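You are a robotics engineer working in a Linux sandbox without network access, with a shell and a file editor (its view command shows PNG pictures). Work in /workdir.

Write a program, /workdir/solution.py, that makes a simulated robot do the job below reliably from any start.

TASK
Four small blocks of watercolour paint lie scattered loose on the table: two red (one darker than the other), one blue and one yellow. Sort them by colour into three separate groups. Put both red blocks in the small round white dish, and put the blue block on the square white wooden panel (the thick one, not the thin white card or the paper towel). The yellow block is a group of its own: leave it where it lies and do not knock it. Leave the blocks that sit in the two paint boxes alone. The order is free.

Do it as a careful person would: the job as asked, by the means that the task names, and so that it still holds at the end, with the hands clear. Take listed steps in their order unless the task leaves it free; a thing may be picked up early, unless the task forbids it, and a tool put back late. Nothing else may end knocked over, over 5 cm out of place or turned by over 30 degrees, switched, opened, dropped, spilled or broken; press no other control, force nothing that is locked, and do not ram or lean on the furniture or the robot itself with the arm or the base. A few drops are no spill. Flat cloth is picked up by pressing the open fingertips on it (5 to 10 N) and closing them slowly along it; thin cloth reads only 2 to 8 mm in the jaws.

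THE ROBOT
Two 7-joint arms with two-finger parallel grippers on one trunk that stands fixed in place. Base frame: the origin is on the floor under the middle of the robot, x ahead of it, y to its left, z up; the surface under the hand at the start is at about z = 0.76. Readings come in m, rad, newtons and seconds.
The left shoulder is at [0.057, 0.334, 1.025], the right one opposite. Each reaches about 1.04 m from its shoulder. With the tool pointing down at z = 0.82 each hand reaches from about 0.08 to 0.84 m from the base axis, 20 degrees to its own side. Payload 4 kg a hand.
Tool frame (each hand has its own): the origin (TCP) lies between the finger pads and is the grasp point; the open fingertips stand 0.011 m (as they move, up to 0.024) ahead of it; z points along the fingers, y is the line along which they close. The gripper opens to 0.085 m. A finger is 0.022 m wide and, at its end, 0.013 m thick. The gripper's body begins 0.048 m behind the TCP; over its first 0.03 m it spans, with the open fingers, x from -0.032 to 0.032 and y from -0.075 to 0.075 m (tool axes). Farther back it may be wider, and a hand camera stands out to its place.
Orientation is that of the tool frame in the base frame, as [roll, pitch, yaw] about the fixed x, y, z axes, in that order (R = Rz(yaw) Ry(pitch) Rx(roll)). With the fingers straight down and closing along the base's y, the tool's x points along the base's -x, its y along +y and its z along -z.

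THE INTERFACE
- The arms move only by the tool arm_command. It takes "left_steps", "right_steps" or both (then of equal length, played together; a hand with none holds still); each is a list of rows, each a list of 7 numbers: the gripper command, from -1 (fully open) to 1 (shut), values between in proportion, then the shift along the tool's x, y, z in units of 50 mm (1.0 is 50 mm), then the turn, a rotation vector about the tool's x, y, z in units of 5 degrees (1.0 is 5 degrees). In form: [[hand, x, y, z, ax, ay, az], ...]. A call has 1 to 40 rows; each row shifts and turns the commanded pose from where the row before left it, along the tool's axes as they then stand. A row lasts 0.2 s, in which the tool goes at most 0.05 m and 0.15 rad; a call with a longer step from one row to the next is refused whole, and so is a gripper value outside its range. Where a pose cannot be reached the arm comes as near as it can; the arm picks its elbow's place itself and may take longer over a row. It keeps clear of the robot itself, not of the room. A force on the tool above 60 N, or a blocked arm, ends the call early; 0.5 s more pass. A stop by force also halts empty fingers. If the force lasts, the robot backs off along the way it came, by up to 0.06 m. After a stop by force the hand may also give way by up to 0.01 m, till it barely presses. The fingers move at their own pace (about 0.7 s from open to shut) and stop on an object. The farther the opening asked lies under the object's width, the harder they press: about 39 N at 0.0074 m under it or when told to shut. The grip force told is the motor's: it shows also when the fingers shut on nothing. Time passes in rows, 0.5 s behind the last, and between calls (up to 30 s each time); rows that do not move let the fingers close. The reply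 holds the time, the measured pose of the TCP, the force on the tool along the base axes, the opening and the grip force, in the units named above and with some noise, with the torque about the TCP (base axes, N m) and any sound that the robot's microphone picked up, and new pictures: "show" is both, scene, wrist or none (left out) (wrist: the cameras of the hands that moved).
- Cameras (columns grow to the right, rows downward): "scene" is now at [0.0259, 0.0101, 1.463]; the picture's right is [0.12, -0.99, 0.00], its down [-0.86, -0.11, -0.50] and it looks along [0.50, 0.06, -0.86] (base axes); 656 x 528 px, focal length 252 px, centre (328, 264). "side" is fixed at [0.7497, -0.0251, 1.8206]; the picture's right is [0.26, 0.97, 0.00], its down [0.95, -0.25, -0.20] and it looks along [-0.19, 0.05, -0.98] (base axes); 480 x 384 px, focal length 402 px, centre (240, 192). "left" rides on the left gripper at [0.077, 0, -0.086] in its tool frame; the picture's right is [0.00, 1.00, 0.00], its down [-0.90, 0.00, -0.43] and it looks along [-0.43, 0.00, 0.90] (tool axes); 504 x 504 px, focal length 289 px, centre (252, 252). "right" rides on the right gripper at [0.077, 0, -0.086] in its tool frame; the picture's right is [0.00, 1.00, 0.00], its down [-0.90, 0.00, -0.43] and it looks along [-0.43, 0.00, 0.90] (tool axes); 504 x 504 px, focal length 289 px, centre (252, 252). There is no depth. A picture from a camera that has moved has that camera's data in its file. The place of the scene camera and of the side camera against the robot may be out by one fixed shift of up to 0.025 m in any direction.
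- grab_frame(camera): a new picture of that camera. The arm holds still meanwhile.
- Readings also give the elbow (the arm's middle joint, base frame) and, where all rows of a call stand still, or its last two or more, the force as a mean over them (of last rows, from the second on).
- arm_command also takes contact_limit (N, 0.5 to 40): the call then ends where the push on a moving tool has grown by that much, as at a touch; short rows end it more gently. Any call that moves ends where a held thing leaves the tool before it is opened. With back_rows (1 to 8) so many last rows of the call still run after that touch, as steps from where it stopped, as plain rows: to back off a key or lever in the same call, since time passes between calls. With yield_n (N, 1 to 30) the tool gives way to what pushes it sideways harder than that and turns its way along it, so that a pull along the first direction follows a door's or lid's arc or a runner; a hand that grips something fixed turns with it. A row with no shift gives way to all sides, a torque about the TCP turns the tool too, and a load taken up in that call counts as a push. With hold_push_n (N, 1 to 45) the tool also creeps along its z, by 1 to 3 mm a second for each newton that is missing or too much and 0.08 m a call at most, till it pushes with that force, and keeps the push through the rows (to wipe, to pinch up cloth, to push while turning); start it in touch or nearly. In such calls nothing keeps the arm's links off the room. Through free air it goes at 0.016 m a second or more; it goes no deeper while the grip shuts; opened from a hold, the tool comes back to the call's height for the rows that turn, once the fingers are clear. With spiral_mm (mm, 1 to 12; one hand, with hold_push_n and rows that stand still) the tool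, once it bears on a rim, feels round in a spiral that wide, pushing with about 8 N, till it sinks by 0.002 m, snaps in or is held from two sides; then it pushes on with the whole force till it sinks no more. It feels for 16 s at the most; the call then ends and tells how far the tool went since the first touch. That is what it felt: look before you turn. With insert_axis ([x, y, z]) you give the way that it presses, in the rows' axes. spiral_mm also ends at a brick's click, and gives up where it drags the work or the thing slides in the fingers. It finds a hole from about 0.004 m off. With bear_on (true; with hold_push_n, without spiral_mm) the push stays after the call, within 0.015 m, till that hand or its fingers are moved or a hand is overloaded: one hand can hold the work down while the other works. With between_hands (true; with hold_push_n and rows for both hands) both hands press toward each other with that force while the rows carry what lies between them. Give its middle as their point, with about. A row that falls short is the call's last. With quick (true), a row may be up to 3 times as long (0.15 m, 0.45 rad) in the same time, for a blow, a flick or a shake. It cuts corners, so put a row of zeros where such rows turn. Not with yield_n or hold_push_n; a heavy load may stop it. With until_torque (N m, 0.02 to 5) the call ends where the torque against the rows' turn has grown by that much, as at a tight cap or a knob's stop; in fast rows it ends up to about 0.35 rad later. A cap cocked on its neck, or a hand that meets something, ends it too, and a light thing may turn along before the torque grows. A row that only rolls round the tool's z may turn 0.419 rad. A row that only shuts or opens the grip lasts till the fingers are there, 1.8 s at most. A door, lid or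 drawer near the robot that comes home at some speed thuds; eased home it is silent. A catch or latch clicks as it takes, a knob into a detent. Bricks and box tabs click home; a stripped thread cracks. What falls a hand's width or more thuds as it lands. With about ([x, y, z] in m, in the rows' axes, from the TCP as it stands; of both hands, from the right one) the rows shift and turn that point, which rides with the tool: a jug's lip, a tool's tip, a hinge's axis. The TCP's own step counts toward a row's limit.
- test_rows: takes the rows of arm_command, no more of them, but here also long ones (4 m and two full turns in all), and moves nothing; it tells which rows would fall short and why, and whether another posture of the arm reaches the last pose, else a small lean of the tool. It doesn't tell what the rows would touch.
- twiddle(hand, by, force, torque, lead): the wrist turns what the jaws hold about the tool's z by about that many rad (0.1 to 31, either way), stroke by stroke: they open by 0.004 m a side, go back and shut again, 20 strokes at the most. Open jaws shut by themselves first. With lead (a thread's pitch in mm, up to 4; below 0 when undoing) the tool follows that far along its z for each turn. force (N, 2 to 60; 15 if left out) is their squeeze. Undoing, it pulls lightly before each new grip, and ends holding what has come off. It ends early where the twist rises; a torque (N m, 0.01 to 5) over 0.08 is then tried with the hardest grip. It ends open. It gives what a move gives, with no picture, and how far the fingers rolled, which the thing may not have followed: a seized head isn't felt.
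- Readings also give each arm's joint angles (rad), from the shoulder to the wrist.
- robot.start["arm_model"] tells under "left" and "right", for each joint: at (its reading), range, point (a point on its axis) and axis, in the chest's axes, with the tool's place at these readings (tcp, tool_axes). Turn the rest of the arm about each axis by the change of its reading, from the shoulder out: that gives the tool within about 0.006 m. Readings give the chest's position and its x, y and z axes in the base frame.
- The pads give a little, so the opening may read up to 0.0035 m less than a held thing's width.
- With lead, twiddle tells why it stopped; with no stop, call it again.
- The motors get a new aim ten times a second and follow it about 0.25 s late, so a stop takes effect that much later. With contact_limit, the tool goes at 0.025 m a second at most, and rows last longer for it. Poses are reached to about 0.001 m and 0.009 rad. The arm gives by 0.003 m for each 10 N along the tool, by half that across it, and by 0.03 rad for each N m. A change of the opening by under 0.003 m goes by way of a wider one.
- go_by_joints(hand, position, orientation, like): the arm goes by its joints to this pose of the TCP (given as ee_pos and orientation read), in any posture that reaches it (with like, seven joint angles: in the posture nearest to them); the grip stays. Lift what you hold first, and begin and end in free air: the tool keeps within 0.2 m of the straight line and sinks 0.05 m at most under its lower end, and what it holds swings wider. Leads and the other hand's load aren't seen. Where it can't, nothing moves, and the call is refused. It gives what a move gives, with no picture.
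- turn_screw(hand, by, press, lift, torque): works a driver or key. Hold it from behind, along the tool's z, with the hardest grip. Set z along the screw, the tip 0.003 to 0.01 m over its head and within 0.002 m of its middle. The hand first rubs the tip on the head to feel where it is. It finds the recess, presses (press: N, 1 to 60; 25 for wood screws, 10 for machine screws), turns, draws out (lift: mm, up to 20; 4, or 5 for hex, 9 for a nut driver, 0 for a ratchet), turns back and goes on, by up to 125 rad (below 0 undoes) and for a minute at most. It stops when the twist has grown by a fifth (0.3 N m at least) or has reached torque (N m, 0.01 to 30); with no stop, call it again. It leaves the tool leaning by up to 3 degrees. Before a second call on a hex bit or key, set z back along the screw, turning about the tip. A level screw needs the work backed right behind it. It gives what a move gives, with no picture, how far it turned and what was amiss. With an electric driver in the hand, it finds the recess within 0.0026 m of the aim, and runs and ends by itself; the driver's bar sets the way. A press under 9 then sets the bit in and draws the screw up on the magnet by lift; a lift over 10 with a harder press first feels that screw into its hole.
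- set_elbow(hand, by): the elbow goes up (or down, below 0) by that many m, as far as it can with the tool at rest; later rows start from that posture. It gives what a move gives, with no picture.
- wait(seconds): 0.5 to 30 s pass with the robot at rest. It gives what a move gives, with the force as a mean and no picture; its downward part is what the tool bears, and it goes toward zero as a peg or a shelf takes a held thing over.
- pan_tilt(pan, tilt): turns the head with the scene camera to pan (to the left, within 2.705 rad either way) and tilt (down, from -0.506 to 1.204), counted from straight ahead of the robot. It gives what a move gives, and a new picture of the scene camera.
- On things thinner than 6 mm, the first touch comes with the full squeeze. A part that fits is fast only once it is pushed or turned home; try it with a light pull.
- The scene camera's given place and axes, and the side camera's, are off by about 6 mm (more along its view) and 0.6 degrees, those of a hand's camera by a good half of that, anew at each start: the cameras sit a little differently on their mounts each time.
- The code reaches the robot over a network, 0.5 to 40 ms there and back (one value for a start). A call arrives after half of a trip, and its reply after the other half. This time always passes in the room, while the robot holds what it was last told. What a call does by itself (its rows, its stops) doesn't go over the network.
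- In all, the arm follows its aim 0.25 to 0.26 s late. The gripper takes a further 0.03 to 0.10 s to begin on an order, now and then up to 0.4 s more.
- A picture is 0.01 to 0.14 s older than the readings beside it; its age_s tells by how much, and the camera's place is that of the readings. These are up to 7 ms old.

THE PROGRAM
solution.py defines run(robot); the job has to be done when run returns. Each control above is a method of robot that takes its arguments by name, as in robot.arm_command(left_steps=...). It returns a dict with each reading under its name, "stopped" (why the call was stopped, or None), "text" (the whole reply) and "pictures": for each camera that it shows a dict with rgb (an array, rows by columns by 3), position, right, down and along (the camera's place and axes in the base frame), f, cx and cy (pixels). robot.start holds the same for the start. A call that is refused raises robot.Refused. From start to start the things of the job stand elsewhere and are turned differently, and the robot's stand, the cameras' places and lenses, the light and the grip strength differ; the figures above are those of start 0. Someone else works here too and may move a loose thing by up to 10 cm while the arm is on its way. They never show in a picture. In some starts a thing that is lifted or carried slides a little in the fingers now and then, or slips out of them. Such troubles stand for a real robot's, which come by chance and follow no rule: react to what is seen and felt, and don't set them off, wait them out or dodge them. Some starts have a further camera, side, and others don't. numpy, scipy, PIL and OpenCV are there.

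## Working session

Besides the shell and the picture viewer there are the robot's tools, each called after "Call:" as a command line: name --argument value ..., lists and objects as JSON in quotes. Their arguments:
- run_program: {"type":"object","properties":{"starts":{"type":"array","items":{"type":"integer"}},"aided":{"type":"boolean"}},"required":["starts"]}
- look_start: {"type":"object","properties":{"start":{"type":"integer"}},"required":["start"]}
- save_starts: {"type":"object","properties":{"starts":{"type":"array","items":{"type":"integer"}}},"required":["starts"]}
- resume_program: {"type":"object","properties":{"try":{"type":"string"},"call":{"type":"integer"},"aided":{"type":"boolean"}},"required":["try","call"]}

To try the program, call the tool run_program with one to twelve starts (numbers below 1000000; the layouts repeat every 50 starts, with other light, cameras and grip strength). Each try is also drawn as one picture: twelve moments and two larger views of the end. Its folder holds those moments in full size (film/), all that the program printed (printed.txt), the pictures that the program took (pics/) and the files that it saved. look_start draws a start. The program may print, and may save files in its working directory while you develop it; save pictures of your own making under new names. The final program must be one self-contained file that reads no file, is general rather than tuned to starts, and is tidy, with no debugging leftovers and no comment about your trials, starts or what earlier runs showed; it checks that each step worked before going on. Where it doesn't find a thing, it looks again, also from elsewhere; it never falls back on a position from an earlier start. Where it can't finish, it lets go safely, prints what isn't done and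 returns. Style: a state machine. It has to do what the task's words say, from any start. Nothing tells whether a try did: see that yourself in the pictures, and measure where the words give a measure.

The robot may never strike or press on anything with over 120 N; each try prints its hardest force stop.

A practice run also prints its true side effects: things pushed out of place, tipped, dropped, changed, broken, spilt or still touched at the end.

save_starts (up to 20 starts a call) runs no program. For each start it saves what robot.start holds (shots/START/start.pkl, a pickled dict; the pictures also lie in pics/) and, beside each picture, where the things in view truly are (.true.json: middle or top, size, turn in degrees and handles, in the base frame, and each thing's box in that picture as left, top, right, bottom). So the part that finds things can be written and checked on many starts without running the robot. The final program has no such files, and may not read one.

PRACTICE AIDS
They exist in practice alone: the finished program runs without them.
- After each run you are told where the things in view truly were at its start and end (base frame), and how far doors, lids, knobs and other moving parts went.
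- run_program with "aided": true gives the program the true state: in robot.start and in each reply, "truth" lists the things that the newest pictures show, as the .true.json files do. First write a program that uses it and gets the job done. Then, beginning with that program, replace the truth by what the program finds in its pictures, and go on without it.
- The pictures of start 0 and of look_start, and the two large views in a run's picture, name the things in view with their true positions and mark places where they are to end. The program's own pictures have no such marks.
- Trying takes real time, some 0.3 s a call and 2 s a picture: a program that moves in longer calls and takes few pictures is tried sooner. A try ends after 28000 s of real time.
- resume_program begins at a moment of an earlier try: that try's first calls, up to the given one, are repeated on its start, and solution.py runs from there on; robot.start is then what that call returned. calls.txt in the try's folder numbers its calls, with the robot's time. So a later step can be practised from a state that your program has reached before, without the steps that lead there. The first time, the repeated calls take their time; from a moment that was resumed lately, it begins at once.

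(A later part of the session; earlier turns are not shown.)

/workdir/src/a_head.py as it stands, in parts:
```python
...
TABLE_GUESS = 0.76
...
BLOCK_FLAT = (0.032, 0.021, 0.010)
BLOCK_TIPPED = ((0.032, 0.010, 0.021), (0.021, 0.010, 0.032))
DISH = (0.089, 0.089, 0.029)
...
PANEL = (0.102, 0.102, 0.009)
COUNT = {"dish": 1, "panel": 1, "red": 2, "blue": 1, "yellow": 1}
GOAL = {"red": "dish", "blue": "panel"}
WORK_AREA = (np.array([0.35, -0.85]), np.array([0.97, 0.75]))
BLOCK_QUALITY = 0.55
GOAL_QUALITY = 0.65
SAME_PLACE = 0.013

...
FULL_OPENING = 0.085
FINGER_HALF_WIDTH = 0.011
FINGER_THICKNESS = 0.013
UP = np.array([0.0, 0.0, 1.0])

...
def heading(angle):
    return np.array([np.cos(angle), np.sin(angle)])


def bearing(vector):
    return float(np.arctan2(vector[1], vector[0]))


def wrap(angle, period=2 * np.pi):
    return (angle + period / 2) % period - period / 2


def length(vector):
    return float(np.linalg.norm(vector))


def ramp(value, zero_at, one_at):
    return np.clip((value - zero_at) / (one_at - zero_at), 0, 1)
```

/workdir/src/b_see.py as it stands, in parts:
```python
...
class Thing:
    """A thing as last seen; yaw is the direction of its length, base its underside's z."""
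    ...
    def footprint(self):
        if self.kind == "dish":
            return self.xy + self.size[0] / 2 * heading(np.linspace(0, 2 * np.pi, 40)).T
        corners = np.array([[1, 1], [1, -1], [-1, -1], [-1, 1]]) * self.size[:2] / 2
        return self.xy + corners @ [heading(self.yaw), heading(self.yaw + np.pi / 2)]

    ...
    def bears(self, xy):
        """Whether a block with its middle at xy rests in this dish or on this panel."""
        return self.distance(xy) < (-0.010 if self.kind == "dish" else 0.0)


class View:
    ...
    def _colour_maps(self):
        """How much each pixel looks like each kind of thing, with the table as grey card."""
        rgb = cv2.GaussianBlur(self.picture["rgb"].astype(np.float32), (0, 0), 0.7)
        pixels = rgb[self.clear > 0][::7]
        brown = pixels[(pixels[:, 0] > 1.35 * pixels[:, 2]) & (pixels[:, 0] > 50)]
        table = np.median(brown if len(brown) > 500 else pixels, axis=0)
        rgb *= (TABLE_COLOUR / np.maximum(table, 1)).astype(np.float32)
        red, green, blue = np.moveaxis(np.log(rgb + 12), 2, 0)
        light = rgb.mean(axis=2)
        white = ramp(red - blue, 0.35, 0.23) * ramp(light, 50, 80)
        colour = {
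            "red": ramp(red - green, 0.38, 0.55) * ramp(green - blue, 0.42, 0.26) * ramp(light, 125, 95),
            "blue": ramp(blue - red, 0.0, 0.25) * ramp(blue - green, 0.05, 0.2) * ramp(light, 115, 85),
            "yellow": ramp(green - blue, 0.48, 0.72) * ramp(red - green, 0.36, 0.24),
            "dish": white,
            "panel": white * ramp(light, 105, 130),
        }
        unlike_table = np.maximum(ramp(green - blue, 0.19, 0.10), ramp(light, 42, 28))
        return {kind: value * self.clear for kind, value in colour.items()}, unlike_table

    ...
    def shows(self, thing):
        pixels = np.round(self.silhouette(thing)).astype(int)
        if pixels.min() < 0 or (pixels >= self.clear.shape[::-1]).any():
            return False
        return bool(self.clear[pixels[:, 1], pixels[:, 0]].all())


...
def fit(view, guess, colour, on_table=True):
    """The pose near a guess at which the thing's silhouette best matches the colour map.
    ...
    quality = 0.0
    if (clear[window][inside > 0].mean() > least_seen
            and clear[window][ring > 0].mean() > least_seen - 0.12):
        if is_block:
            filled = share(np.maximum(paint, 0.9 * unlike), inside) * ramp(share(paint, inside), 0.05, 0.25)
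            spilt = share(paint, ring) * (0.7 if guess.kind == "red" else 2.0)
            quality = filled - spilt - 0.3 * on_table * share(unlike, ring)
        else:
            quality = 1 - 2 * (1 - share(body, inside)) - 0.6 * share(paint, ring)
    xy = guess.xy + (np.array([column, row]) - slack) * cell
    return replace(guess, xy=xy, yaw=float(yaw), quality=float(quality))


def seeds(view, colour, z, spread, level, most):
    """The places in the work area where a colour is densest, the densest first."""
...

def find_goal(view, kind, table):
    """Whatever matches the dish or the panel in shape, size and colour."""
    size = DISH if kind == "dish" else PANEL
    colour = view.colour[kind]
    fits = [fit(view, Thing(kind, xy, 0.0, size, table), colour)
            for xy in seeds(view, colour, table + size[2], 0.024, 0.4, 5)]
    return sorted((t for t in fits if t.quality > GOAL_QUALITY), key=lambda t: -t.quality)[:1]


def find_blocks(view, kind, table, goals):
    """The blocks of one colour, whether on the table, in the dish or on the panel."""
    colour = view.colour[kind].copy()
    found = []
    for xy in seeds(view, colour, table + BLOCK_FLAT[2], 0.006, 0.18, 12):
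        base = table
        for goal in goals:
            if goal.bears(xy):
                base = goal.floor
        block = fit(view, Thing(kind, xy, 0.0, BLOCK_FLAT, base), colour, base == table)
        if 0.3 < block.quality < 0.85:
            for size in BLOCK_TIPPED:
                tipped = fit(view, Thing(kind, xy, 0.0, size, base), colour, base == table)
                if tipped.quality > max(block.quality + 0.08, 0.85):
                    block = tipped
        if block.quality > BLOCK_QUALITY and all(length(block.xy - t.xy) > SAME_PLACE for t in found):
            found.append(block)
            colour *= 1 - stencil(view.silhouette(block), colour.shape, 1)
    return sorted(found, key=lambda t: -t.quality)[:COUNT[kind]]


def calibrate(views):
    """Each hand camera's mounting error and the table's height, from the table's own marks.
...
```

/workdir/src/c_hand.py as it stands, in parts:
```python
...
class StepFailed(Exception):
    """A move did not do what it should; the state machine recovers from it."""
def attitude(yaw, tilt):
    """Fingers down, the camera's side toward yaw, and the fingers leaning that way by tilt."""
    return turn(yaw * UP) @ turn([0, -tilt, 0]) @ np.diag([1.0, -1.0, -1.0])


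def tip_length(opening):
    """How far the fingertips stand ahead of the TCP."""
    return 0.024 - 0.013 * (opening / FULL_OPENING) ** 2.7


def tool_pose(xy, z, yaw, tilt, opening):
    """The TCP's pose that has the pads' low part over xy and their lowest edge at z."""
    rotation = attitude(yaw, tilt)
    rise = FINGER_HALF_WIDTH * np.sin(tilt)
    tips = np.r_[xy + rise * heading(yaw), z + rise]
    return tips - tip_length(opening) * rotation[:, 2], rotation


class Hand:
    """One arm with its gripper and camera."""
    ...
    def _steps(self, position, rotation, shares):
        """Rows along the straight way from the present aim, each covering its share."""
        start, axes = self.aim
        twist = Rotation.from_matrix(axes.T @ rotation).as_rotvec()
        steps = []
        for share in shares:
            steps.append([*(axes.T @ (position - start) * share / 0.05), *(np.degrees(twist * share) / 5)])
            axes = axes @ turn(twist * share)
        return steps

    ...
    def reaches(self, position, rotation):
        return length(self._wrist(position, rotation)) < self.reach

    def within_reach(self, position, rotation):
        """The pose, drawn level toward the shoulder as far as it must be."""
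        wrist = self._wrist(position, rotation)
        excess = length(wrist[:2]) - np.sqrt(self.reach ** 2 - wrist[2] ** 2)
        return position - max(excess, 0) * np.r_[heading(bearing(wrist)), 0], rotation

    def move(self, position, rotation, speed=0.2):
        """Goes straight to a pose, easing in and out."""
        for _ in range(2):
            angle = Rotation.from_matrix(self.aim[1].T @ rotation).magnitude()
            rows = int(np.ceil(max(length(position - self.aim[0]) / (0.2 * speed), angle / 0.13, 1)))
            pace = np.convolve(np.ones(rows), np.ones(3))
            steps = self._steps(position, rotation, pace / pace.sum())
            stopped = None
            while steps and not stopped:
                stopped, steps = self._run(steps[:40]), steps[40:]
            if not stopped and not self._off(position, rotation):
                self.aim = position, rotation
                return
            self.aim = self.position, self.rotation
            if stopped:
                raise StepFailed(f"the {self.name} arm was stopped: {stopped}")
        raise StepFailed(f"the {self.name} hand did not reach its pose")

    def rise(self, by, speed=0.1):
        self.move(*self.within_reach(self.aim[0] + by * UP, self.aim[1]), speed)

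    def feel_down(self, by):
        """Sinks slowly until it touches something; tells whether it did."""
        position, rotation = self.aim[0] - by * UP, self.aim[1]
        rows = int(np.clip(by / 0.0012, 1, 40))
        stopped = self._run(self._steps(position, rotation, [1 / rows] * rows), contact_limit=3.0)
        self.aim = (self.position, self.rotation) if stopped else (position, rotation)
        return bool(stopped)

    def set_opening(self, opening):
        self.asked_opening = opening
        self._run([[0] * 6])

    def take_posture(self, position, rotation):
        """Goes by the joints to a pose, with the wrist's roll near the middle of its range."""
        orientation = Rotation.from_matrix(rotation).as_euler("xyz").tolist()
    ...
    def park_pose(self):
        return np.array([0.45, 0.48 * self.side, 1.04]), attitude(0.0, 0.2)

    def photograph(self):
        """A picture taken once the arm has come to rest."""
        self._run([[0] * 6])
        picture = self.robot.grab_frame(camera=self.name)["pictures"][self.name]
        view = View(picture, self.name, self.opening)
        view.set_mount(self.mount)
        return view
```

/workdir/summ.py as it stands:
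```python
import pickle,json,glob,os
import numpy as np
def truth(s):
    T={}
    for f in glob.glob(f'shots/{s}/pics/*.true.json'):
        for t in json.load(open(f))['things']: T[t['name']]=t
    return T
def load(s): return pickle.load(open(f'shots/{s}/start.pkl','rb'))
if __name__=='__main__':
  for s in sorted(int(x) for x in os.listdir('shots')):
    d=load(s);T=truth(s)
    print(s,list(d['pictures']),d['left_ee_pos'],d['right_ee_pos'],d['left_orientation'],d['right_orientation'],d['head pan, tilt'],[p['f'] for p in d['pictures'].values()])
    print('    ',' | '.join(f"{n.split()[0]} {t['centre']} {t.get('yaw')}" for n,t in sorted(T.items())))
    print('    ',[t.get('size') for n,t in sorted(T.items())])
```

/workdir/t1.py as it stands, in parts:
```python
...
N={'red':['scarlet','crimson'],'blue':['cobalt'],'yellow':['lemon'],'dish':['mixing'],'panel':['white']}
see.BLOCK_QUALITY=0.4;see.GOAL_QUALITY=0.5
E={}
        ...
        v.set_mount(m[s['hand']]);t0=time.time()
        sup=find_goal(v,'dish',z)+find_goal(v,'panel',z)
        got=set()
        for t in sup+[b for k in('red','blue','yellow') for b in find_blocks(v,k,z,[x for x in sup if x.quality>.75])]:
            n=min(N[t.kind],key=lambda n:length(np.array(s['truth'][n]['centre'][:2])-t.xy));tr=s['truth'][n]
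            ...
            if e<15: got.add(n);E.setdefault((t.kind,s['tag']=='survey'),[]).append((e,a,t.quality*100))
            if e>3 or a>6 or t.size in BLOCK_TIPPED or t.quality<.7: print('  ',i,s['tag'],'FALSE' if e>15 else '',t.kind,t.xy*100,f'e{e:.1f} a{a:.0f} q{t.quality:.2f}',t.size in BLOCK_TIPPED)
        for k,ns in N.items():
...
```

```bash
cd /workdir; python3 - <<'E'
s=open('src/b_see.py').read()
s=s.replace('ramp(green - blue, 0.42, 0.26) * ramp(light, 125, 95)','ramp(green - blue, 0.42, 0.26) * ramp(light, 100, 78)')
s=s.replace('ramp(light, 115, 85)','ramp(light, 85, 62)')
s=s.replace('ramp(green - blue, 0.48, 0.72) * ramp(red - green, 0.36, 0.24)','ramp(green - blue, 0.40, 0.60) * ramp(red - green, 0.30, 0.20)')
s=s.replace('- 0.6 * share(paint, ring)','- 0.8 * share(paint, ring)')
s=s.replace('''def find_goal(view, kind, table):
    """Whatever matches the dish or the panel in shape, size and colour."""
    size = DISH if kind == "dish" else PANEL
    colour = view.colour[kind]
    fits = [fit(view, Thing(kind, xy, 0.0, size, table), colour)
            for xy in seeds(view, colour, table + size[2], 0.024, 0.4, 5)]
    return sorted((t for t in fits if t.quality > GOAL_QUALITY), key=lambda t: -t.quality)[:1]
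''','''def find_goals(view, table):
    """The dish and the panel, as far as shown: white things of the right shape and size."""
    fits = [fit(view, Thing(kind, xy, 0.0, size, table), view.colour[kind])
            for kind, size in (("dish", DISH), ("panel", PANEL))
            for xy in seeds(view, view.colour[kind], table + size[2], 0.024, 0.4, 5)]
    found = []
    for goal in sorted(fits, key=lambda t: -t.quality):
        taken = any(t.kind == goal.kind or length(t.xy - goal.xy) < 0.06 for t in found)
        if goal.quality > LEAST_QUALITY[goal.kind] and not taken:
            found.append(goal)
    return found
''')
s=s.replace('def find_blocks(view, kind, table, goals):','def find_blocks(view, kind, table, goals, maybe_tipped):')
s=s.replace('if 0.3 < block.quality < 0.85:','if maybe_tipped and 0.3 < block.quality < 0.85:')
s=s.replace('''        if block.quality > BLOCK_QUALITY and all(length(block.xy - t.xy) > SAME_PLACE for t in found):
''','''        new = all(length(block.xy - t.xy) > SAME_PLACE for t in found)
        if new and block.quality > LEAST_QUALITY[kind]:
''')
open('src/b_see.py','w').write(s)
s=open('src/a_head.py').read()
s=s.replace('BLOCK_QUALITY = 0.55\nGOAL_QUALITY = 0.65\n','LEAST_QUALITY = {"dish": 0.72, "panel": 0.72, "red": 0.6, "blue": 0.62, "yellow": 0.52}\n')
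open('src/a_head.py','w').write(s)
s=open('t1.py').read()
s=s.replace('see.BLOCK_QUALITY=0.4;see.GOAL_QUALITY=0.5','see.LEAST_QUALITY.update({k:v-0.15 for k,v in see.LEAST_QUALITY.items()})')
s=s.replace("find_goal(v,'dish',z)+find_goal(v,'panel',z)","find_goals(v,z)").replace("x.quality>.75])","x.quality>.72],False)").replace('e>3 or a>6','e>5 or a>10')
open('t1.py','w').write(s)

s=open('src/c_hand.py').read()
s=s.replace('''        """Goes straight to a pose, easing in and out."""
''','''        """Goes straight to a pose, easing in and out, and never turning the back way round."""
        yaws = bearing(self.aim[1][:, 0]), bearing(rotation[:, 0])
        if abs(yaws[1] - yaws[0]) > 2.0:
            halfway = (self.aim[0] + position) / 2, attitude(sum(yaws) / 2, 0.1)
            self.move(*self.within_reach(*halfway), speed)
''')
s=s.replace('''    def rise(self''','''    def trim(self):
        """Takes out what the last move fell short by."""
        if length(self.position - self.aim[0]) > 0.0012:
            wanted, self.aim = self.aim, (self.position, self.rotation)
            self.move(*wanted)

    def tip_height(self):
        """The z of the fingertips' lowest edge."""
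        return (self.position[2] + tip_length(self.opening) * self.rotation[2, 2]
                - FINGER_HALF_WIDTH * abs(self.rotation[2, 0]))

    def holds_something(self):
        return self.asked_opening == 0 and self.opening > 0.005

    def rise(self''')
s=s.replace('''        self.asked_opening = opening
        self._run([[0] * 6])
''','''        self.asked_opening = opening
        self._run([[0] * 6])
        if opening > 0 and abs(self.opening - opening) > 0.002:
            self._run([[0] * 6] * 3)
''')
s=s.replace('''    def photograph(self):''','''    def view_pose(self, point, yaw, tilt, distance, ahead):
        """A pose with the point that far along the fingers, and ahead on the camera's side."""
        for tilt in [tilt] + [t for t in TILTS if t > tilt]:
            rotation = attitude(yaw, tilt)
            position = point - distance * rotation[:, 2] - ahead * rotation[:, 0]
            if self.reaches(position, rotation):
                break
        return self.within_reach(position, rotation)

    def photograph(self):''')
s=s.replace("""            steps.append([*(axes.T @ (position - start) * share / 0.05), *(np.degrees(twist * share) / 5)])
""","""            shift = axes.T @ (position - start) * share
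            steps.append([*(shift / 0.05), *(np.degrees(twist * share) / 5)])
""")
open('src/c_hand.py','w').write(s)
s=open('src/a_head.py').read()
s=s.replace('UP = np.array','TILTS = (0.0, 0.08, 0.16, 0.24, 0.32, 0.40, 0.48)\nCARRY_HEIGHT = 0.05\nUP = np.array')
open('src/a_head.py','w').write(s)
E
cat > src/d_plan.py <<'E'
# ---------------------------------------------------------------- planning

@dataclass
class Grip:
    """A way to take a block. The fingers close across yaw; span is the block's size there."""
    hand: Hand
    block: Thing
    xy: np.ndarray
    yaw: float
    tilt: float
    span: float
    opening: float
    cost: float

    def carried(self, xy, yaw):
        """The block as it lies when this grip is at xy with that yaw."""
        ahead = (self.block.xy - self.xy) @ heading(self.yaw)
        return replace(self.block, xy=xy + ahead * heading(yaw), yaw=self.block.yaw + yaw - self.yaw)


@dataclass
class Berth:
    """Where a carried block is to be set down, and the tip heights at which it may touch."""
    xy: np.ndarray
    yaw: float
    tilt: float
    lowest: float
    highest: float


def least_tilt(hand, xy, yaw, table, at_least=0.0):
    """The least tilt with which the hand can work at xy, or None."""
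    for tilt in TILTS:
        if tilt >= at_least and hand.reaches(*tool_pose(xy, table + CARRY_HEIGHT, yaw, tilt, 0.0)):
            return tilt
    return None


def tilt_for_goal(hand, goal):
    yaw = hand.outward(goal.xy)
    return least_tilt(hand, goal.xy + 0.012 * heading(yaw), yaw, goal.base)


def finger_room(xy, yaw, tilt, opening, thing):
    """How far from a thing the fingers stay as they come down round xy."""
    height = thing.size[2]
    middle, half = FINGER_HALF_WIDTH * np.sin(tilt), FINGER_HALF_WIDTH * np.cos(tilt)
    ahead = np.linspace(middle - half - height * np.tan(tilt), middle + half, 9)
    aside = opening / 2 + np.linspace(0, FINGER_THICKNESS + 0.2 * height, 4)
    grid = np.array(list(itertools.product(ahead, np.r_[aside, -aside])))
    return thing.distance(xy + grid @ [heading(yaw), heading(yaw + np.pi / 2)]).min()


def relay_spot(hand, other, start, goal, things):
    """A free spot among the things, so on the table, where one hand passes a block to the other."""
    if tilt_for_goal(other, goal) is None:
        return None
    places = np.array([thing.xy for thing in things] + [start, goal.xy])
    xs, ys = (np.arange(low, high + 0.01, 0.01) for low, high in zip(places.min(0), places.max(0)))
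    spots = np.array(list(itertools.product(xs, ys)))
    room = np.min([thing.distance(spots) for thing in things], axis=0)
    far = np.max([np.linalg.norm(spots - h.shoulder[:2], axis=1) for h in (hand, other)], axis=0)
    cost = np.maximum(far, 0.7) + 4 * np.maximum(0.06 - room, 0) + 0.1 * np.abs(spots[:, 1])
    cost += 0.5 * np.maximum(xs[0] + 0.04 - spots[:, 0], 0)
    return spots[np.argmin(cost)]


def plan_grip(block, goal, things, hands, failed):
    """The best way to take a block: room for the fingers, little tilt, no change of hands."""
    others = [thing for thing in things if thing is not block]
    near = [thing for thing in others if thing.distance(block.xy) < 0.08
            and not (thing.kind in GOAL.values() and thing.bears(block.xy))]
    in_dish = any(thing.kind == "dish" and thing.bears(block.xy) for thing in others)
    grips = []
    for hand, other in (hands, hands[::-1]):
        onward_tilt, hand_cost = tilt_for_goal(hand, goal), 0.0
        if onward_tilt is None:
            spot = relay_spot(hand, other, block.xy, goal, others)
            if spot is None or length(spot - block.xy) < 0.03:
                continue
            onward_tilt, hand_cost = least_tilt(hand, spot, 0.0, goal.base), 0.7
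        if onward_tilt is None:
            continue
        outward = hand.outward(block.xy)
        hand_cost += 0.2 * length(block.xy - hand.shoulder[:2])
        for quarter, skew in itertools.product(range(4), (0.0, 0.2, -0.2)):
            yaw = outward + wrap(block.yaw + quarter * np.pi / 2 + skew - outward)
            if abs(yaw - outward) > 1.85:
                continue
            free, span = block.size[:2] if quarter % 2 == 0 else block.size[1::-1]
            width = span * np.cos(skew) + min(free, 2 * FINGER_HALF_WIDTH) * abs(np.sin(skew))
            for slide in np.array([0, 0.15, -0.15, 0.3, -0.3]) * free:
                xy = block.xy + slide * heading(yaw)
                tilt = least_tilt(hand, xy, yaw, goal.base, onward_tilt)
                if tilt is None:
                    continue
                for gap in (0.004, 0.003) if in_dish else (0.009, 0.006, 0.004, 0.003):
                    opening = width + 2 * gap
                    room = {thing: finger_room(xy, yaw, tilt, opening, thing) for thing in near}
                    if any(r < (0.0025 if t.kind == "yellow" else 0.0) for t, r in room.items()):
                        continue
                    margin = min([gap] + [r - 0.002 * (t.kind == "yellow") for t, r in room.items()])
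                    cost = (hand_cost + tilt + 120 * max(0.007 - margin, 0) - 5 * gap
                            + 0.15 * (span > free) + 25 * abs(slide) + 1.5 * abs(skew)
                            + 0.05 * abs(yaw - outward) + 0.3 * (abs(yaw - outward) > 1.6))
                    cost += 0.5 * sum(old.hand is hand and length(old.block.xy - block.xy) < 0.01
                                      and abs(wrap(old.yaw - yaw, np.pi)) < 0.5 for old in failed)
                    grips.append(Grip(hand, block, xy, yaw, tilt, span, opening, cost))
    return min(grips, key=lambda grip: grip.cost, default=None)


def berth_in_dish(grip, dish, inside):
    """A place near the dish's middle that leaves room for the other block, or lies beside it."""
    hand, outward = grip.hand, grip.hand.outward(dish.xy)
    offsets = np.array(list(itertools.product(np.arange(-0.024, 0.025, 0.002), repeat=2)))
    best_cost, best = np.inf, None
    for yaw in outward + np.radians(np.arange(-90, 91, 5)):
        block = grip.carried(np.zeros(2), yaw)
        corners = block.footprint()
        edge = np.vstack([corners + share * (np.roll(corners, 1, 0) - corners)
                          for share in (0, 0.25, 0.5, 0.75)])
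        if inside:
            cost = np.linalg.norm(offsets[:, None] + corners, axis=2).max(axis=1)
            for other in inside:
                room = other.distance(dish.xy + offsets[:, None] + edge).min(axis=1)
                cost += 5 * np.maximum(0.002 - room, 0)
        else:
            aside = 0.010 * heading(block.yaw + np.pi / 2)
            aside *= -1 if aside @ heading(outward) > 0 else 1
            cost = np.linalg.norm(offsets + block.xy - aside, axis=1)
        xy = dish.xy + offsets[np.argmin(cost)]
        tilt = least_tilt(hand, xy, yaw, dish.base, grip.tilt)
        if tilt is not None:
            total = cost.min() + 0.002 * abs(yaw - outward) + 0.04 * (tilt - grip.tilt)
            if total < best_cost:
                best_cost, best = total, Berth(xy, yaw, tilt, dish.floor - 0.003, dish.top - 0.003)
    return best


def berth_on_level(grip, xy, yaw, z, table):
    """A place on the panel or on the table."""
    tilt = least_tilt(grip.hand, xy, yaw, table, grip.tilt)
    if tilt is None:
        return None
    return Berth(xy - grip.carried(np.zeros(2), yaw).xy, yaw, tilt, z - 0.004, z + 0.016)


def detours(start, end, shun, nearest_x):
    """Points to pass so that a block is not carried over the things to shun."""
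    way = end - start
    points = []
    for thing in sorted(shun, key=lambda t: (t.xy - start) @ way):
        share = (thing.xy - start) @ way / max(way @ way, 1e-6)
        foot = start + share * way
        radius = thing.size[0] / 2 + 0.04
        if 0 < share < 1 and length(foot - thing.xy) < radius:
            aside = radius * heading(bearing(way) + np.pi / 2)
            sides = [xy for xy in (thing.xy + aside, thing.xy - aside) if xy[0] >= nearest_x]
            points += sorted(sides, key=lambda xy: length(xy - foot))[:1]
    return points


E
cat > src/e_fsm.py <<'E'
# ---------------------------------------------------------------- the state machine

class Sorter:
    """Each state is a method that does one step, checks it and returns the next state.

    get_ready -> survey -> choose -> aim -> grasp -> carry -> set_down -> inspect -> choose ...
    choose goes to search when a thing is missing, and to verify when all seems done;
    any step that fails goes to recover; finish ends the run.
    """

    MOST_STEPS = 150
    MOST_GRASPS = 16
    # Camera stations of a hand: x, y to its own side, height over the table, yaw, tilt.
    SURVEY = ((0.47, 0.45, 0.30, 0.0, 0.55), (0.62, 0.30, 0.20, -0.9, 0.1),
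              (0.62, 0.20, 0.20, 0.9, 0.1), (0.47, 0.15, 0.30, 0.0, 0.55))
    SEARCH = ((0.60, 0.50, 0.24, 0.0, 0.15), (0.72, 0.45, 0.20, 0.0, 0.45),
              (0.72, 0.15, 0.20, -0.2, 0.45), (0.58, 0.12, 0.24, -0.2, 0.1))

    def __init__(self, robot):
        self.robot = robot
        self.hands = Hand(robot, "left"), Hand(robot, "right")
        self.hand = self.hands[0]
        self.table = TABLE_GUESS
        self.things = []
        self.grip = None
        self.berth = None
        self.failed_grips = []
        self.lost_at = None
        self.grasps = 0
        self.carry_tries = 0
        self.maybe_tipped = False
        self.searched = False
        self.verified = False

    def run(self):
        state = self.get_ready
        for _ in range(self.MOST_STEPS):
            try:
                state = state()
            except (StepFailed, self.robot.Refused) as trouble:
                print(f"{state.__name__}: {trouble}")
                state = self.recover
            if state == self.finish:
                break
        self.finish()

    # ---- what is known

    def all_of(self, kind):
        return [thing for thing in self.things if thing.kind == kind]

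    def the(self, kind):
        return next(iter(self.all_of(kind)), None)

    def missing(self):
        return [kind for kind, count in COUNT.items() if len(self.all_of(kind)) < count]

    def at_goal(self, block):
        goal = self.the(GOAL[block.kind])
        if goal is None:
            return False
        if goal.kind == "dish":
            return length(block.xy - goal.xy) < 0.028
        return goal.distance(block.footprint()).max() < -0.003

    def unsorted(self):
        return [thing for thing in self.things if thing.kind in GOAL and not self.at_goal(thing)]

    def forget(self, things):
        self.things = [thing for thing in self.things if thing not in things]

    def merge(self, view, kind, seen):
        """Keeps the most credible of the new and the earlier sightings of one kind."""
        known = self.all_of(kind)
        ranked = [(thing.quality, thing) for thing in seen]
        for old in known:
            if all(length(old.xy - new.xy) > SAME_PLACE for new in seen):
                ranked.append((0.0 if view.shows(old) else old.quality - 0.15, old))
        ranked.sort(key=lambda pair: -pair[0])
        self.forget(known)
        self.things += [thing for _, thing in ranked[:COUNT[kind]]]

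    def study(self, view):
        """Finds the things in a view and brings what is known up to date."""
        seen = find_goals(view, self.table)
        for kind in GOAL.values():
            self.merge(view, kind, [thing for thing in seen if thing.kind == kind])
        goals = self.all_of("dish") + self.all_of("panel")
        for kind in ("red", "blue", "yellow"):
            blocks = find_blocks(view, kind, self.table, goals, self.maybe_tipped and kind in GOAL)
            self.merge(view, kind, blocks)
            seen += blocks
        return [thing for thing in seen if thing in self.things]

    def plan(self, block):
        goal = self.the(GOAL[block.kind])
        return goal and plan_grip(block, goal, self.things, self.hands, self.failed_grips)

    # ---- moves shared by the states

    def lift_clear(self, hand, height=CARRY_HEIGHT):
        lacking = self.table + height - hand.tip_height()
        if lacking > 0.005:
            hand.rise(lacking)

    def park(self, hand):
        if length(hand.position - hand.park_pose()[0]) > 0.02:
            self.lift_clear(hand)
            hand.move(*hand.park_pose())

    def use(self, hand):
        """Gives the room over the table to this hand."""
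        for other in self.hands:
            if other is not hand:
                self.park(other)
        self.hand = hand
        self.lift_clear(hand)

    def nearest_hand(self, xy):
        return min(self.hands, key=lambda hand: length(xy - hand.shoulder[:2]))

    def look_at(self, hand, xy, distance, yaw=None, tilt=0.0, ahead=0.02):
        self.use(hand)
        yaw = hand.outward(xy) if yaw is None else yaw
        pose = hand.view_pose(np.r_[xy, self.table], yaw, tilt, distance, ahead)
        hand.move(*pose, speed=0.12 if hand.holds_something() else 0.2)
        return self.study(hand.photograph())

    def view_from(self, hand, station):
        x, y, height, yaw, tilt = station
        self.use(hand)
        position = np.array([x, y * hand.side, self.table + height])
        hand.move(*hand.within_reach(position, attitude(yaw * hand.side, tilt)))
        return hand.photograph()

    def look_into(self, hand, goal):
        """Looks afresh at the dish or the panel, from other sides too if a block seems gone."""
        expected = [t for t in self.things if t.kind in GOAL and goal.distance(t.xy) < 0]
        for swing in (0.0, 0.9, -0.9):
            self.forget([t for t in self.things if t.kind in GOAL and goal.distance(t.xy) < 0])
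            seen = self.look_at(hand, goal.xy, 0.15, hand.outward(goal.xy) + swing)
            blocks = [thing for thing in seen if thing.kind in GOAL]
            if any(thing.kind == goal.kind for thing in seen):
                goal = self.the(goal.kind)
                if sum(goal.distance(block.xy) < 0 for block in blocks) >= len(expected):
                    return
        if not any(thing.kind == goal.kind for thing in seen):
            self.forget([goal])
        self.lost_at = goal.xy

    def carry_to(self, xy, yaw, tilt):
        """Carries the block low over the table, round the things it must not fall on."""
        hand, z = self.hand, self.table + CARRY_HEIGHT
        shun = self.all_of("yellow") + (self.all_of("dish") if self.grip.block.kind == "blue" else [])
        nearest_x = min(thing.xy[0] for thing in self.things + [self.grip.block])
        for point in detours(hand.position[:2], xy, shun, nearest_x):
            pose = tool_pose(point, z, hand.outward(point), tilt, hand.opening)
            if hand.reaches(*pose):
                hand.move(*pose, speed=0.12)
        hand.move(*hand.within_reach(*tool_pose(xy, z, yaw, tilt, hand.opening)), speed=0.12)

    def let_go(self, hand):
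        hand.set_opening(hand.opening + 0.006)
        self.lift_clear(hand)
        hand.set_opening(FULL_OPENING)

    def put_down_here(self, hand):
        """Lowers the held block onto whatever is under it, and lets go."""
        for _ in range(8):
            way = hand.tip_height() - self.table + 0.004
            if way < 0.001 or hand.feel_down(min(way, 0.045)):
                break
        self.lost_at = hand.position[:2]
        self.let_go(hand)

    # ---- the states

    def get_ready(self):
        for hand in self.hands:
            if hand.opening < 0.95 * FULL_OPENING:
                hand.set_opening(FULL_OPENING)
        for hand in sorted(self.hands, key=lambda hand: -hand.side * hand.position[1]):
            hand.take_posture(*hand.park_pose())
        return self.survey

    def survey(self):
        views = [self.view_from(hand, station) for hand in self.hands for station in self.SURVEY]
        mounts, self.table = calibrate(views)
        for hand in self.hands:
            hand.mount = mounts[hand.name]
        for view in views:
            self.study(view)
        return self.choose

    def choose(self):
        if self.missing() and not self.searched:
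            return self.search
        grips = [grip for grip in map(self.plan, self.unsorted()) if grip]
        if grips and self.grasps < self.MOST_GRASPS:
            self.grip = min(grips, key=lambda grip: grip.cost + 0.1 * (grip.hand is not self.hand))
            return self.aim
        return self.finish if self.verified else self.verify

    def search(self):
        """Looks where a thing was last known, then all over the table."""
        self.searched = True
        self.maybe_tipped = self.grasps > 0
        if self.lost_at is not None:
            xy, self.lost_at = self.lost_at, None
            hand = self.hand if length(xy - self.hand.position[:2]) < 0.15 else self.nearest_hand(xy)
            for swing, distance in ((0.0, 0.22), (1.0, 0.16), (-1.0, 0.16)):
                self.look_at(hand, xy, distance, hand.outward(xy) + swing, ahead=0.03)
                if not self.missing():
                    return self.choose
        for stations in (self.SURVEY, self.SEARCH):
            for hand in sorted(self.hands, key=lambda hand: hand is not self.hand):
                for station in stations:
                    self.study(self.view_from(hand, station))
                    if not self.missing():
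                        return self.choose
        return self.choose

    def aim(self):
        """Closes in on the block until a near look agrees with the look before it."""
        grip, distance, misses = self.grip, 0.15, 0
        self.verified = self.searched = False
        self.grasps += 1
        for _ in range(7):
            block, hand = grip.block, grip.hand
            swing = (0.0, -0.6, 0.6)[misses]
            yaw = hand.outward(block.xy) + swing if misses else grip.yaw
            seen = self.look_at(hand, block.xy, distance, yaw, grip.tilt, ahead=0.01)
            found = [t for t in seen if t.kind == block.kind and length(t.xy - block.xy) < 0.02]
            if not found:
                misses, distance = misses + 1, 0.15
                if block not in self.things:
                    return self.choose
                if misses == 3:
                    self.forget([block])
                    self.lost_at = block.xy
                    return self.choose
                continue
            fresh = min(found, key=lambda thing: length(thing.xy - block.xy))
            grip = None if self.at_goal(fresh) else self.plan(fresh)
            if grip is None or grip.hand is not hand and grip.cost < self.grip.cost - 0.1:
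                return self.choose
            if distance < 0.1 and grip.hand is hand and length(fresh.xy - block.xy) < 0.004:
                self.grip = grip
                return self.grasp
            distance, misses = 0.085, 0
        return self.choose

    def grasp(self):
        grip, hand, block = self.grip, self.hand, self.grip.block
        self.failed_grips.append(grip)
        self.lost_at = block.xy

        def pose(z):
            return tool_pose(grip.xy, z, grip.yaw, grip.tilt, grip.opening)

        hand.set_opening(grip.opening)
        hover = max(t.top for t in self.things if t.distance(block.xy) < 0.045) + 0.008
        hand.move(*pose(self.table + CARRY_HEIGHT), speed=0.12)
        hand.move(*pose(hover), speed=0.08)
        hand.trim()
        hand.feel_down(hover - self.table + 0.004)
        if hand.tip_height() > block.top - 0.004:
            raise StepFailed("the fingers came down on something")
        hand.rise((tip_length(grip.span) - tip_length(grip.opening)) * np.cos(grip.tilt) + 0.001)
        hand.set_opening(0)
        if not 0.006 < hand.opening < BLOCK_FLAT[0] + 0.003:
            self.let_go(hand)
            raise StepFailed(f"the fingers did not shut on the {block.kind} block")
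        self.forget([block])
        self.carry_tries = 0
        self.lift_clear(hand)
        if not hand.holds_something():
            raise StepFailed(f"the {block.kind} block was not lifted")
        self.failed_grips.pop()
        return self.carry

    def carry(self):
        """Brings the block to its goal, seen anew, or to a spot that the other hand reaches."""
        grip, hand = self.grip, self.hand
        self.carry_tries += 1
        goal = self.the(GOAL[grip.block.kind])
        if goal is None or self.carry_tries > 4:
            return self.put_back
        if tilt_for_goal(hand, goal) is None:
            other = self.hands[hand is self.hands[0]]
            spot = relay_spot(hand, other, grip.block.xy, goal, self.things)
            if spot is None:
                return self.put_back
            self.carry_to(spot - 0.03 * heading(0.0), 0.0, grip.tilt)
            self.look_at(hand, spot, 0.115, 0.0, ahead=0.04)
            spot = relay_spot(hand, other, grip.block.xy, goal, self.things)
            self.berth = None if spot is None else berth_on_level(grip, spot, 0.0, self.table, self.table)
        else:
            yaw = hand.outward(goal.xy)
            self.carry_to(goal.xy - 0.02 * heading(yaw), yaw, grip.tilt)
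            for distance, ahead in ((0.115, 0.03), (0.18, 0.04), (0.28, 0.04)):
                if any(t.kind == goal.kind for t in self.look_at(hand, goal.xy, distance, ahead=ahead)):
                    break
            else:
                self.forget([goal])
                return self.put_back
            fresh = self.the(goal.kind)
            if length(fresh.xy - goal.xy) > 0.015 or distance > 0.2:
                return self.carry
            if goal.kind == "dish":
                inside = [t for t in self.things if t.kind in GOAL and fresh.bears(t.xy)]
                self.berth = berth_in_dish(grip, fresh, inside)
            else:
                self.berth = berth_on_level(grip, fresh.xy, yaw, fresh.top, self.table)
        if not hand.holds_something():
            raise StepFailed(f"the {grip.block.kind} block is gone from the fingers")
        return self.set_down if self.berth else self.put_back

    def set_down(self):
        """Lets go only where the block touches down at the height that it should."""
        hand, berth = self.hand, self.berth

        def pose(z):
            return tool_pose(berth.xy, z, berth.yaw, berth.tilt, hand.opening)

        hand.move(*pose(self.table + CARRY_HEIGHT), speed=0.1)
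        hand.trim()
        touched = hand.feel_down(self.table + CARRY_HEIGHT - berth.lowest)
        if not hand.holds_something():
            raise StepFailed(f"the {self.grip.block.kind} block is gone from the fingers")
        if not touched or (hand.tip_height() > berth.highest and self.carry_tries < 3):
            raise StepFailed("the block did not touch down where it should")
        hand.rise(0.001)
        self.let_go(hand)
        return self.inspect

    def inspect(self):
        """Looks at the block that was just set down."""
        block = self.grip.carried(self.berth.xy, self.berth.yaw)
        goal = self.the(GOAL[block.kind])
        if goal and goal.distance(block.xy) < 0:
            self.things.append(block)
            self.look_into(self.hand, goal)
        else:
            self.lost_at = block.xy
            self.look_at(self.hand, block.xy, 0.15)
        return self.choose

    def put_back(self):
        """Returns the held block to where it came from, so that the hand is free to search."""
        self.carry_to(self.grip.xy, self.grip.yaw, self.grip.tilt)
        self.put_down_here(self.hand)
        return self.choose

    def verify(self):
        """A last fresh look into the dish and at the panel."""
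        goals = self.all_of("dish") + self.all_of("panel")
        for goal in sorted(goals, key=lambda goal: self.nearest_hand(goal.xy) is not self.hand):
            self.look_into(self.nearest_hand(goal.xy), goal)
        self.verified = True
        return self.choose

    def recover(self):
        hand = self.hand
        if hand.asked_opening == 0:
            hand.set_opening(0)
            if hand.holds_something():
                self.lift_clear(hand)
                if self.carry_tries > 5:
                    self.put_down_here(hand)
                    return self.choose
                return self.carry
            self.lost_at = hand.position[:2]
            self.maybe_tipped = True
        self.lift_clear(hand)
        hand.set_opening(FULL_OPENING)
        return self.choose if self.things else self.survey

    def finish(self):
        for hand in (self.hand, *self.hands):
            try:
                if hand.holds_something():
                    self.put_down_here(hand)
                self.park(hand)
            except (StepFailed, self.robot.Refused) as trouble:
                print(f"finish: {trouble}")
        undone = [f"a {block.kind} block is not at the {GOAL[block.kind]}" for block in self.unsorted()]
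        undone += [f"not found: {kind}" for kind in self.missing() if kind != "yellow"]
        if undone or not self.verified:
            print("Not done: " + "; ".join(undone or ["the result was not checked"]))
        else:
            print("Done: both red blocks are in the dish and the blue block is on the panel.")


def run(robot):
    Sorter(robot).run()
E
cat > src/z_debug.py <<'E'


import pickle, traceback, time
_run = run
def run(robot):
    shots=[];T={};log=open('log.txt','w');clock=[0]
    def P(*a): print(f'[{clock[0]:.0f}]',*a,file=log,flush=True)
    def upd(rep):
        for x in rep.get('truth') or []: T[x['name'].split()[0]]=x
    upd(robot.start)
    og=robot.grab_frame;oa=robot.arm_command
    def gf(**k):
        r=og(**k);upd(r);return r
    def ac(**k):
        r=oa(**k);clock[0]=r['time']
        if r['stopped']: P('   STOP',r['stopped'][:110])
        if 'sound' in r['text'] or 'hear' in r['text']: P('   SOUND',[l for l in r['text'].split('\n') if 'sound' in l or 'hear' in l])
        return r
    robot.grab_frame=gf;robot.arm_command=ac
    S=Sorter(robot);cur=['']
    op=Hand.photograph
    def ph(h):
        v=op(h);v.idx=len(shots)
        shots.append(dict(tag=cur[0],hand=h.name,pic=v.picture,pose=(h.position,h.rotation),width=h.opening,truth=dict(T)))
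        return v
    Hand.photograph=ph
    ofd=Hand.feel_down
    def fd(h,by):
        r=ofd(h,by);P('   feel',r,f'tip {(h.tip_height()-0.76)*1000:.1f} w {h.opening*1000:.1f} at',h.position[:2],'j',h.joints);return r
    Hand.feel_down=fd
    oso=Hand.set_opening
    def so(h,o):
        oso(h,o)
        if o==0:P(f'   shut {h.opening*1000:.1f} tip {(h.tip_height()-0.76)*1000:.1f}')
    Hand.set_opening=so
    ost=S.study
    def st(v):
        r=ost(v);P('   view',v.idx,v.hand_name[0],' | '.join(f"{t.kind} {t.xy[0]:.3f} {t.xy[1]:.3f} {np.degrees(t.yaw)%180:.0f} q{t.quality:.2f}{' TIPPED' if t.size in BLOCK_TIPPED else ''}" for t in r));return r
    S.study=st
    def wrapstate(n):
        f=getattr(S,n)
        def g():
            cur[0]=n;x=''
            if n=='grasp':
                q=S.grip;x=f'{q.hand.name} {q.block.kind} xy {q.xy.round(3)} yaw {np.degrees(q.yaw):.0f} tilt {q.tilt} span {q.span} open {q.opening:.3f} cost {q.cost:.2f}'
            if n=='set_down':
                q=S.berth;x=f'xy {q.xy.round(3)} yaw {np.degrees(q.yaw):.0f} tilt {q.tilt}'
            if n=='finish':x=f'table {S.table:.4f} mounts {[(h.mount*1000).round(1).tolist() for h in S.hands]}'
            P(n,x)
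            try: return f()
            except Exception as e: P('   FAIL',repr(e));raise
        g.__name__=n;setattr(S,n,g)
    for n in 'get_ready survey choose search aim grasp carry set_down inspect put_back verify recover finish'.split(): wrapstate(n)
    try: S.run()
    finally: pickle.dump(shots,open('shots.pkl','wb'))
E
cat > build.sh <<'E'
#!/bin/bash
cd /workdir
cat src/a_head.py src/b_see.py > see.py
cat src/a_head.py src/b_see.py src/c_hand.py src/d_plan.py src/e_fsm.py > clean.py
if [ "$1" = final ]; then cp clean.py solution.py; else cat clean.py src/z_debug.py > solution.py; fi
python3 -c "import solution" && wc -l solution.py
E
chmod +x build.sh; ./build.sh; OMP_NUM_THREADS=1 python3 t1.py 'runs/005_*/shots.pkl'
cat > t4.py <<'E'
from clean import *
from summ import *
import time
class R: pass
for s in range(30):
    r=R();r.start=load(s);T={n.split()[0]:t for n,t in truth(s).items()}
    H=Hand(r,'left'),Hand(r,'right')
    th={n:Thing(k,np.array(T[n]['centre'][:2]),np.radians(T[n]['yaw']+90),{'dish':DISH,'panel':PANEL}.get(k,BLOCK_FLAT),0.76) for n,k in dict(scarlet='red',crimson='red',cobalt='blue',lemon='yellow',mixing='dish',white='panel').items()}
    o=[];t0=time.time()
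    for n in('scarlet','crimson','cobalt'):
        goal=th['white' if n=='cobalt' else 'mixing']
        g=plan_grip(th[n],goal,list(th.values()),H,[])
        o.append(f'{g.hand.name[0]} t{g.tilt:.2f} sp{g.span*1000:.0f} o{g.opening*1000:.0f} c{g.cost:.2f}{" RELAY" if tilt_for_goal(g.hand,goal) is None else ""}' if g else 'NONE')
    print(s,' | '.join(o),f'{time.time()-t0:.1f}s')
E
python3 t4.py
```

```text
1133 solution.py
runs/005_start14/shots.pkl
   8 crimson  yellow [62.4  6.1] e2.2 a0 q0.68 False
   12 scarlet FALSE red [93.8  5.6] e192.8 a8 q0.51 False
runs/005_start23/shots.pkl
   8 cobalt FALSE red [92.6  4.4] e279.0 a14 q0.46 False
   9 cobalt FALSE red [93.3  5.3] e288.7 a12 q0.57 False
   10 mixing FALSE red [93.9 10.4] e315.7 a22 q0.53 False
   10 mixing FALSE red [94.2  6.7] e302.2 a32 q0.45 False
   11 mixing FALSE red [93.9  9.9] e314.0 a14 q0.50 False
   11 mixing FALSE red [93.3  6.1] e292.0 a2 q0.47 False
   12 scarlet FALSE dish [ 77.6 -59.2] e705.8 a0 q0.69 False
runs/005_start28/shots.pkl
   0 survey  yellow [76.  -2.1] e0.9 a1 q0.64 False
   4 survey  yellow [76. -2.] e0.3 a9 q0.65 False
   5 survey FALSE dish [ 62.6 -39.5] e496.1 a0 q0.63 False
runs/005_start7/shots.pkl
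   3 survey FALSE red [90.1 18.7] e160.4 a50 q0.48 False
   4 survey  yellow [75.5 -8.9] e1.6 a8 q0.68 False
   7 survey  panel [62.6 -9.4] e5.0 a1 q0.90 False
   7 survey  yellow [75.5 -8.8] e2.0 a12 q0.70 False
   9 crimson FALSE red [87.9  9.7] e120.6 a40 q0.47 False
   16 white MISS scarlet
('dish', True) 14 [ 1.7  0.  94.2] [ 0.   0.  76.9] [ 4.5  0.  99.9]
('panel', True) 14 [ 2.5  0.4 91. ] [ 1.  0. 86.] [ 5.   1.  97.6]
('red', True) 26 [ 1.1  1.8 86.6] [ 0.4  0.  78.1] [ 2.4  9.  94.1]
('yellow', True) 13 [ 1.2  4.5 74.7] [ 0.3  1.  64.2] [ 2.  12.  86.5]
t 72 [1.3] [0.2] [4.2]
('blue', True) 13 [ 1.4  1.5 91.1] [ 0.9  0.  85.1] [ 2.3  5.  96.8]
('dish', False) 12 [ 1.6  0.  97.2] [ 1.   0.  93.4] [ 4.1  0.  99.8]
('red', False) 22 [ 1.1  0.8 91.1] [ 0.  0. 85.] [ 2.2  2.  95.9]
('yellow', False) 7 [ 1.3  1.3 79.8] [ 0.3  0.  68.4] [ 2.2  3.  86.3]
('blue', False) 13 [ 1.   1.4 93.8] [ 0.2  0.  92. ] [ 1.7  4.  96.5]
('panel', False) 9 [ 1.3  0.6 96.3] [ 0.   0.  94.7] [ 2.2  1.  97.8]
0 l t0.00 sp21 o39 c0.22 | l t0.00 sp21 o39 c0.12 | r t0.00 sp21 o39 c0.09 0.2s
1 r t0.40 sp21 o39 c0.53 | l t0.00 sp21 o39 c0.14 | r t0.16 sp21 o39 c0.28 0.1s
2 l t0.00 sp21 o39 c0.14 | l t0.00 sp21 o39 c0.12 | r t0.24 sp21 o39 c0.35 0.1s
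3 r t0.16 sp21 o39 c0.24 | l t0.00 sp21 o39 c0.16 | r t0.00 sp21 o39 c0.10 0.2s
4 r t0.32 sp32 o50 c0.59 | l t0.24 sp32 o50 c0.53 | r t0.08 sp21 o39 c0.19 0.1s
5 l t0.00 sp21 o39 c0.12 | l t0.16 sp21 o39 c0.32 | r t0.24 sp21 o39 c0.37 0.1s
6 l t0.24 sp21 o39 c0.36 | l t0.00 sp21 o39 c0.15 | r t0.08 sp32 o50 c0.33 0.1s
7 l t0.24 sp21 o39 c0.38 | l t0.08 sp21 o39 c0.19 | l t0.08 sp21 o39 c0.17 0.1s
8 r t0.16 sp21 o39 c0.31 | l t0.00 sp21 o39 c0.11 | r t0.00 sp21 o39 c0.15 0.2s
9 l t0.00 sp21 o39 c0.14 | l t0.00 sp21 o39 c0.22 | l t0.24 sp21 o39 c0.36 0.1s
10 l t0.00 sp21 o39 c0.11 | l t0.00 sp32 o50 c0.31 | r t0.00 sp21 o39 c0.10 0.2s
11 l t0.24 sp21 o39 c0.36 | l t0.40 sp21 o39 c0.55 | r t0.24 sp21 o39 c0.39 0.1s
12 l t0.00 sp21 o39 c0.10 | l t0.00 sp21 o39 c0.11 | l t0.00 sp21 o39 c0.09 0.1s
13 l t0.24 sp32 o50 c0.51 | l t0.24 sp21 o39 c0.33 | r t0.32 sp21 o39 c0.47 0.1s
14 l t0.48 sp32 o54 c1.07 | l t0.08 sp21 o39 c0.18 | r t0.24 sp32 o50 c0.51 0.1s
15 l t0.24 sp21 o39 c0.39 | l t0.08 sp21 o39 c0.17 | r t0.00 sp21 o39 c0.14 0.1s
16 r t0.08 sp21 o39 c0.89 RELAY | l t0.32 sp21 o33 c0.88 | r t0.24 sp32 o50 c0.54 0.1s
17 l t0.00 sp32 o50 c0.32 | l t0.00 sp32 o50 c0.30 | l t0.40 sp21 o39 c0.52 0.3s
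18 l t0.40 sp21 o39 c0.52 | l t0.24 sp32 o50 c0.51 | r t0.08 sp32 o50 c0.35 0.1s
19 l t0.00 sp21 o39 c0.13 | l t0.00 sp21 o39 c0.14 | l t0.00 sp21 o39 c0.80 RELAY 0.1s
20 l t0.00 sp21 o39 c0.11 | l t0.32 sp32 o50 c0.60 | r t0.40 sp21 o39 c0.53 0.2s
21 l t0.00 sp21 o39 c0.10 | l t0.08 sp21 o39 c0.20 | l t0.24 sp21 o39 c0.33 0.2s
22 r t0.40 sp32 o50 c1.37 RELAY | l t0.16 sp21 o39 c0.25 | r t0.24 sp32 o50 c0.49 0.1s
23 r t0.00 sp21 o39 c0.81 RELAY | l t0.32 sp21 o39 c0.48 | r t0.40 sp21 o39 c0.54 0.1s
24 l t0.16 sp21 o39 c0.29 | l t0.16 sp32 o50 c0.43 | r t0.00 sp21 o39 c0.12 0.1s
25 l t0.00 sp21 o39 c0.13 | l t0.00 sp21 o39 c0.13 | l t0.16 sp21 o39 c0.29 0.2s
26 l t0.16 sp32 o50 c0.44 | l t0.16 sp21 o39 c0.25 | l t0.00 sp21 o39 c0.76 RELAY 0.2s
27 l t0.16 sp21 o39 c0.28 | l t0.00 sp21 o39 c0.15 | r t0.24 sp32 o50 c0.51 0.2s
28 r t0.08 sp21 o39 c0.19 | l t0.00 sp21 o39 c0.10 | r t0.16 sp32 o50 c0.42 0.2s
29 l t0.40 sp21 o39 c0.58 | l t0.40 sp21 o39 c0.54 | r t0.24 sp21 o39 c0.39 0.2s
```

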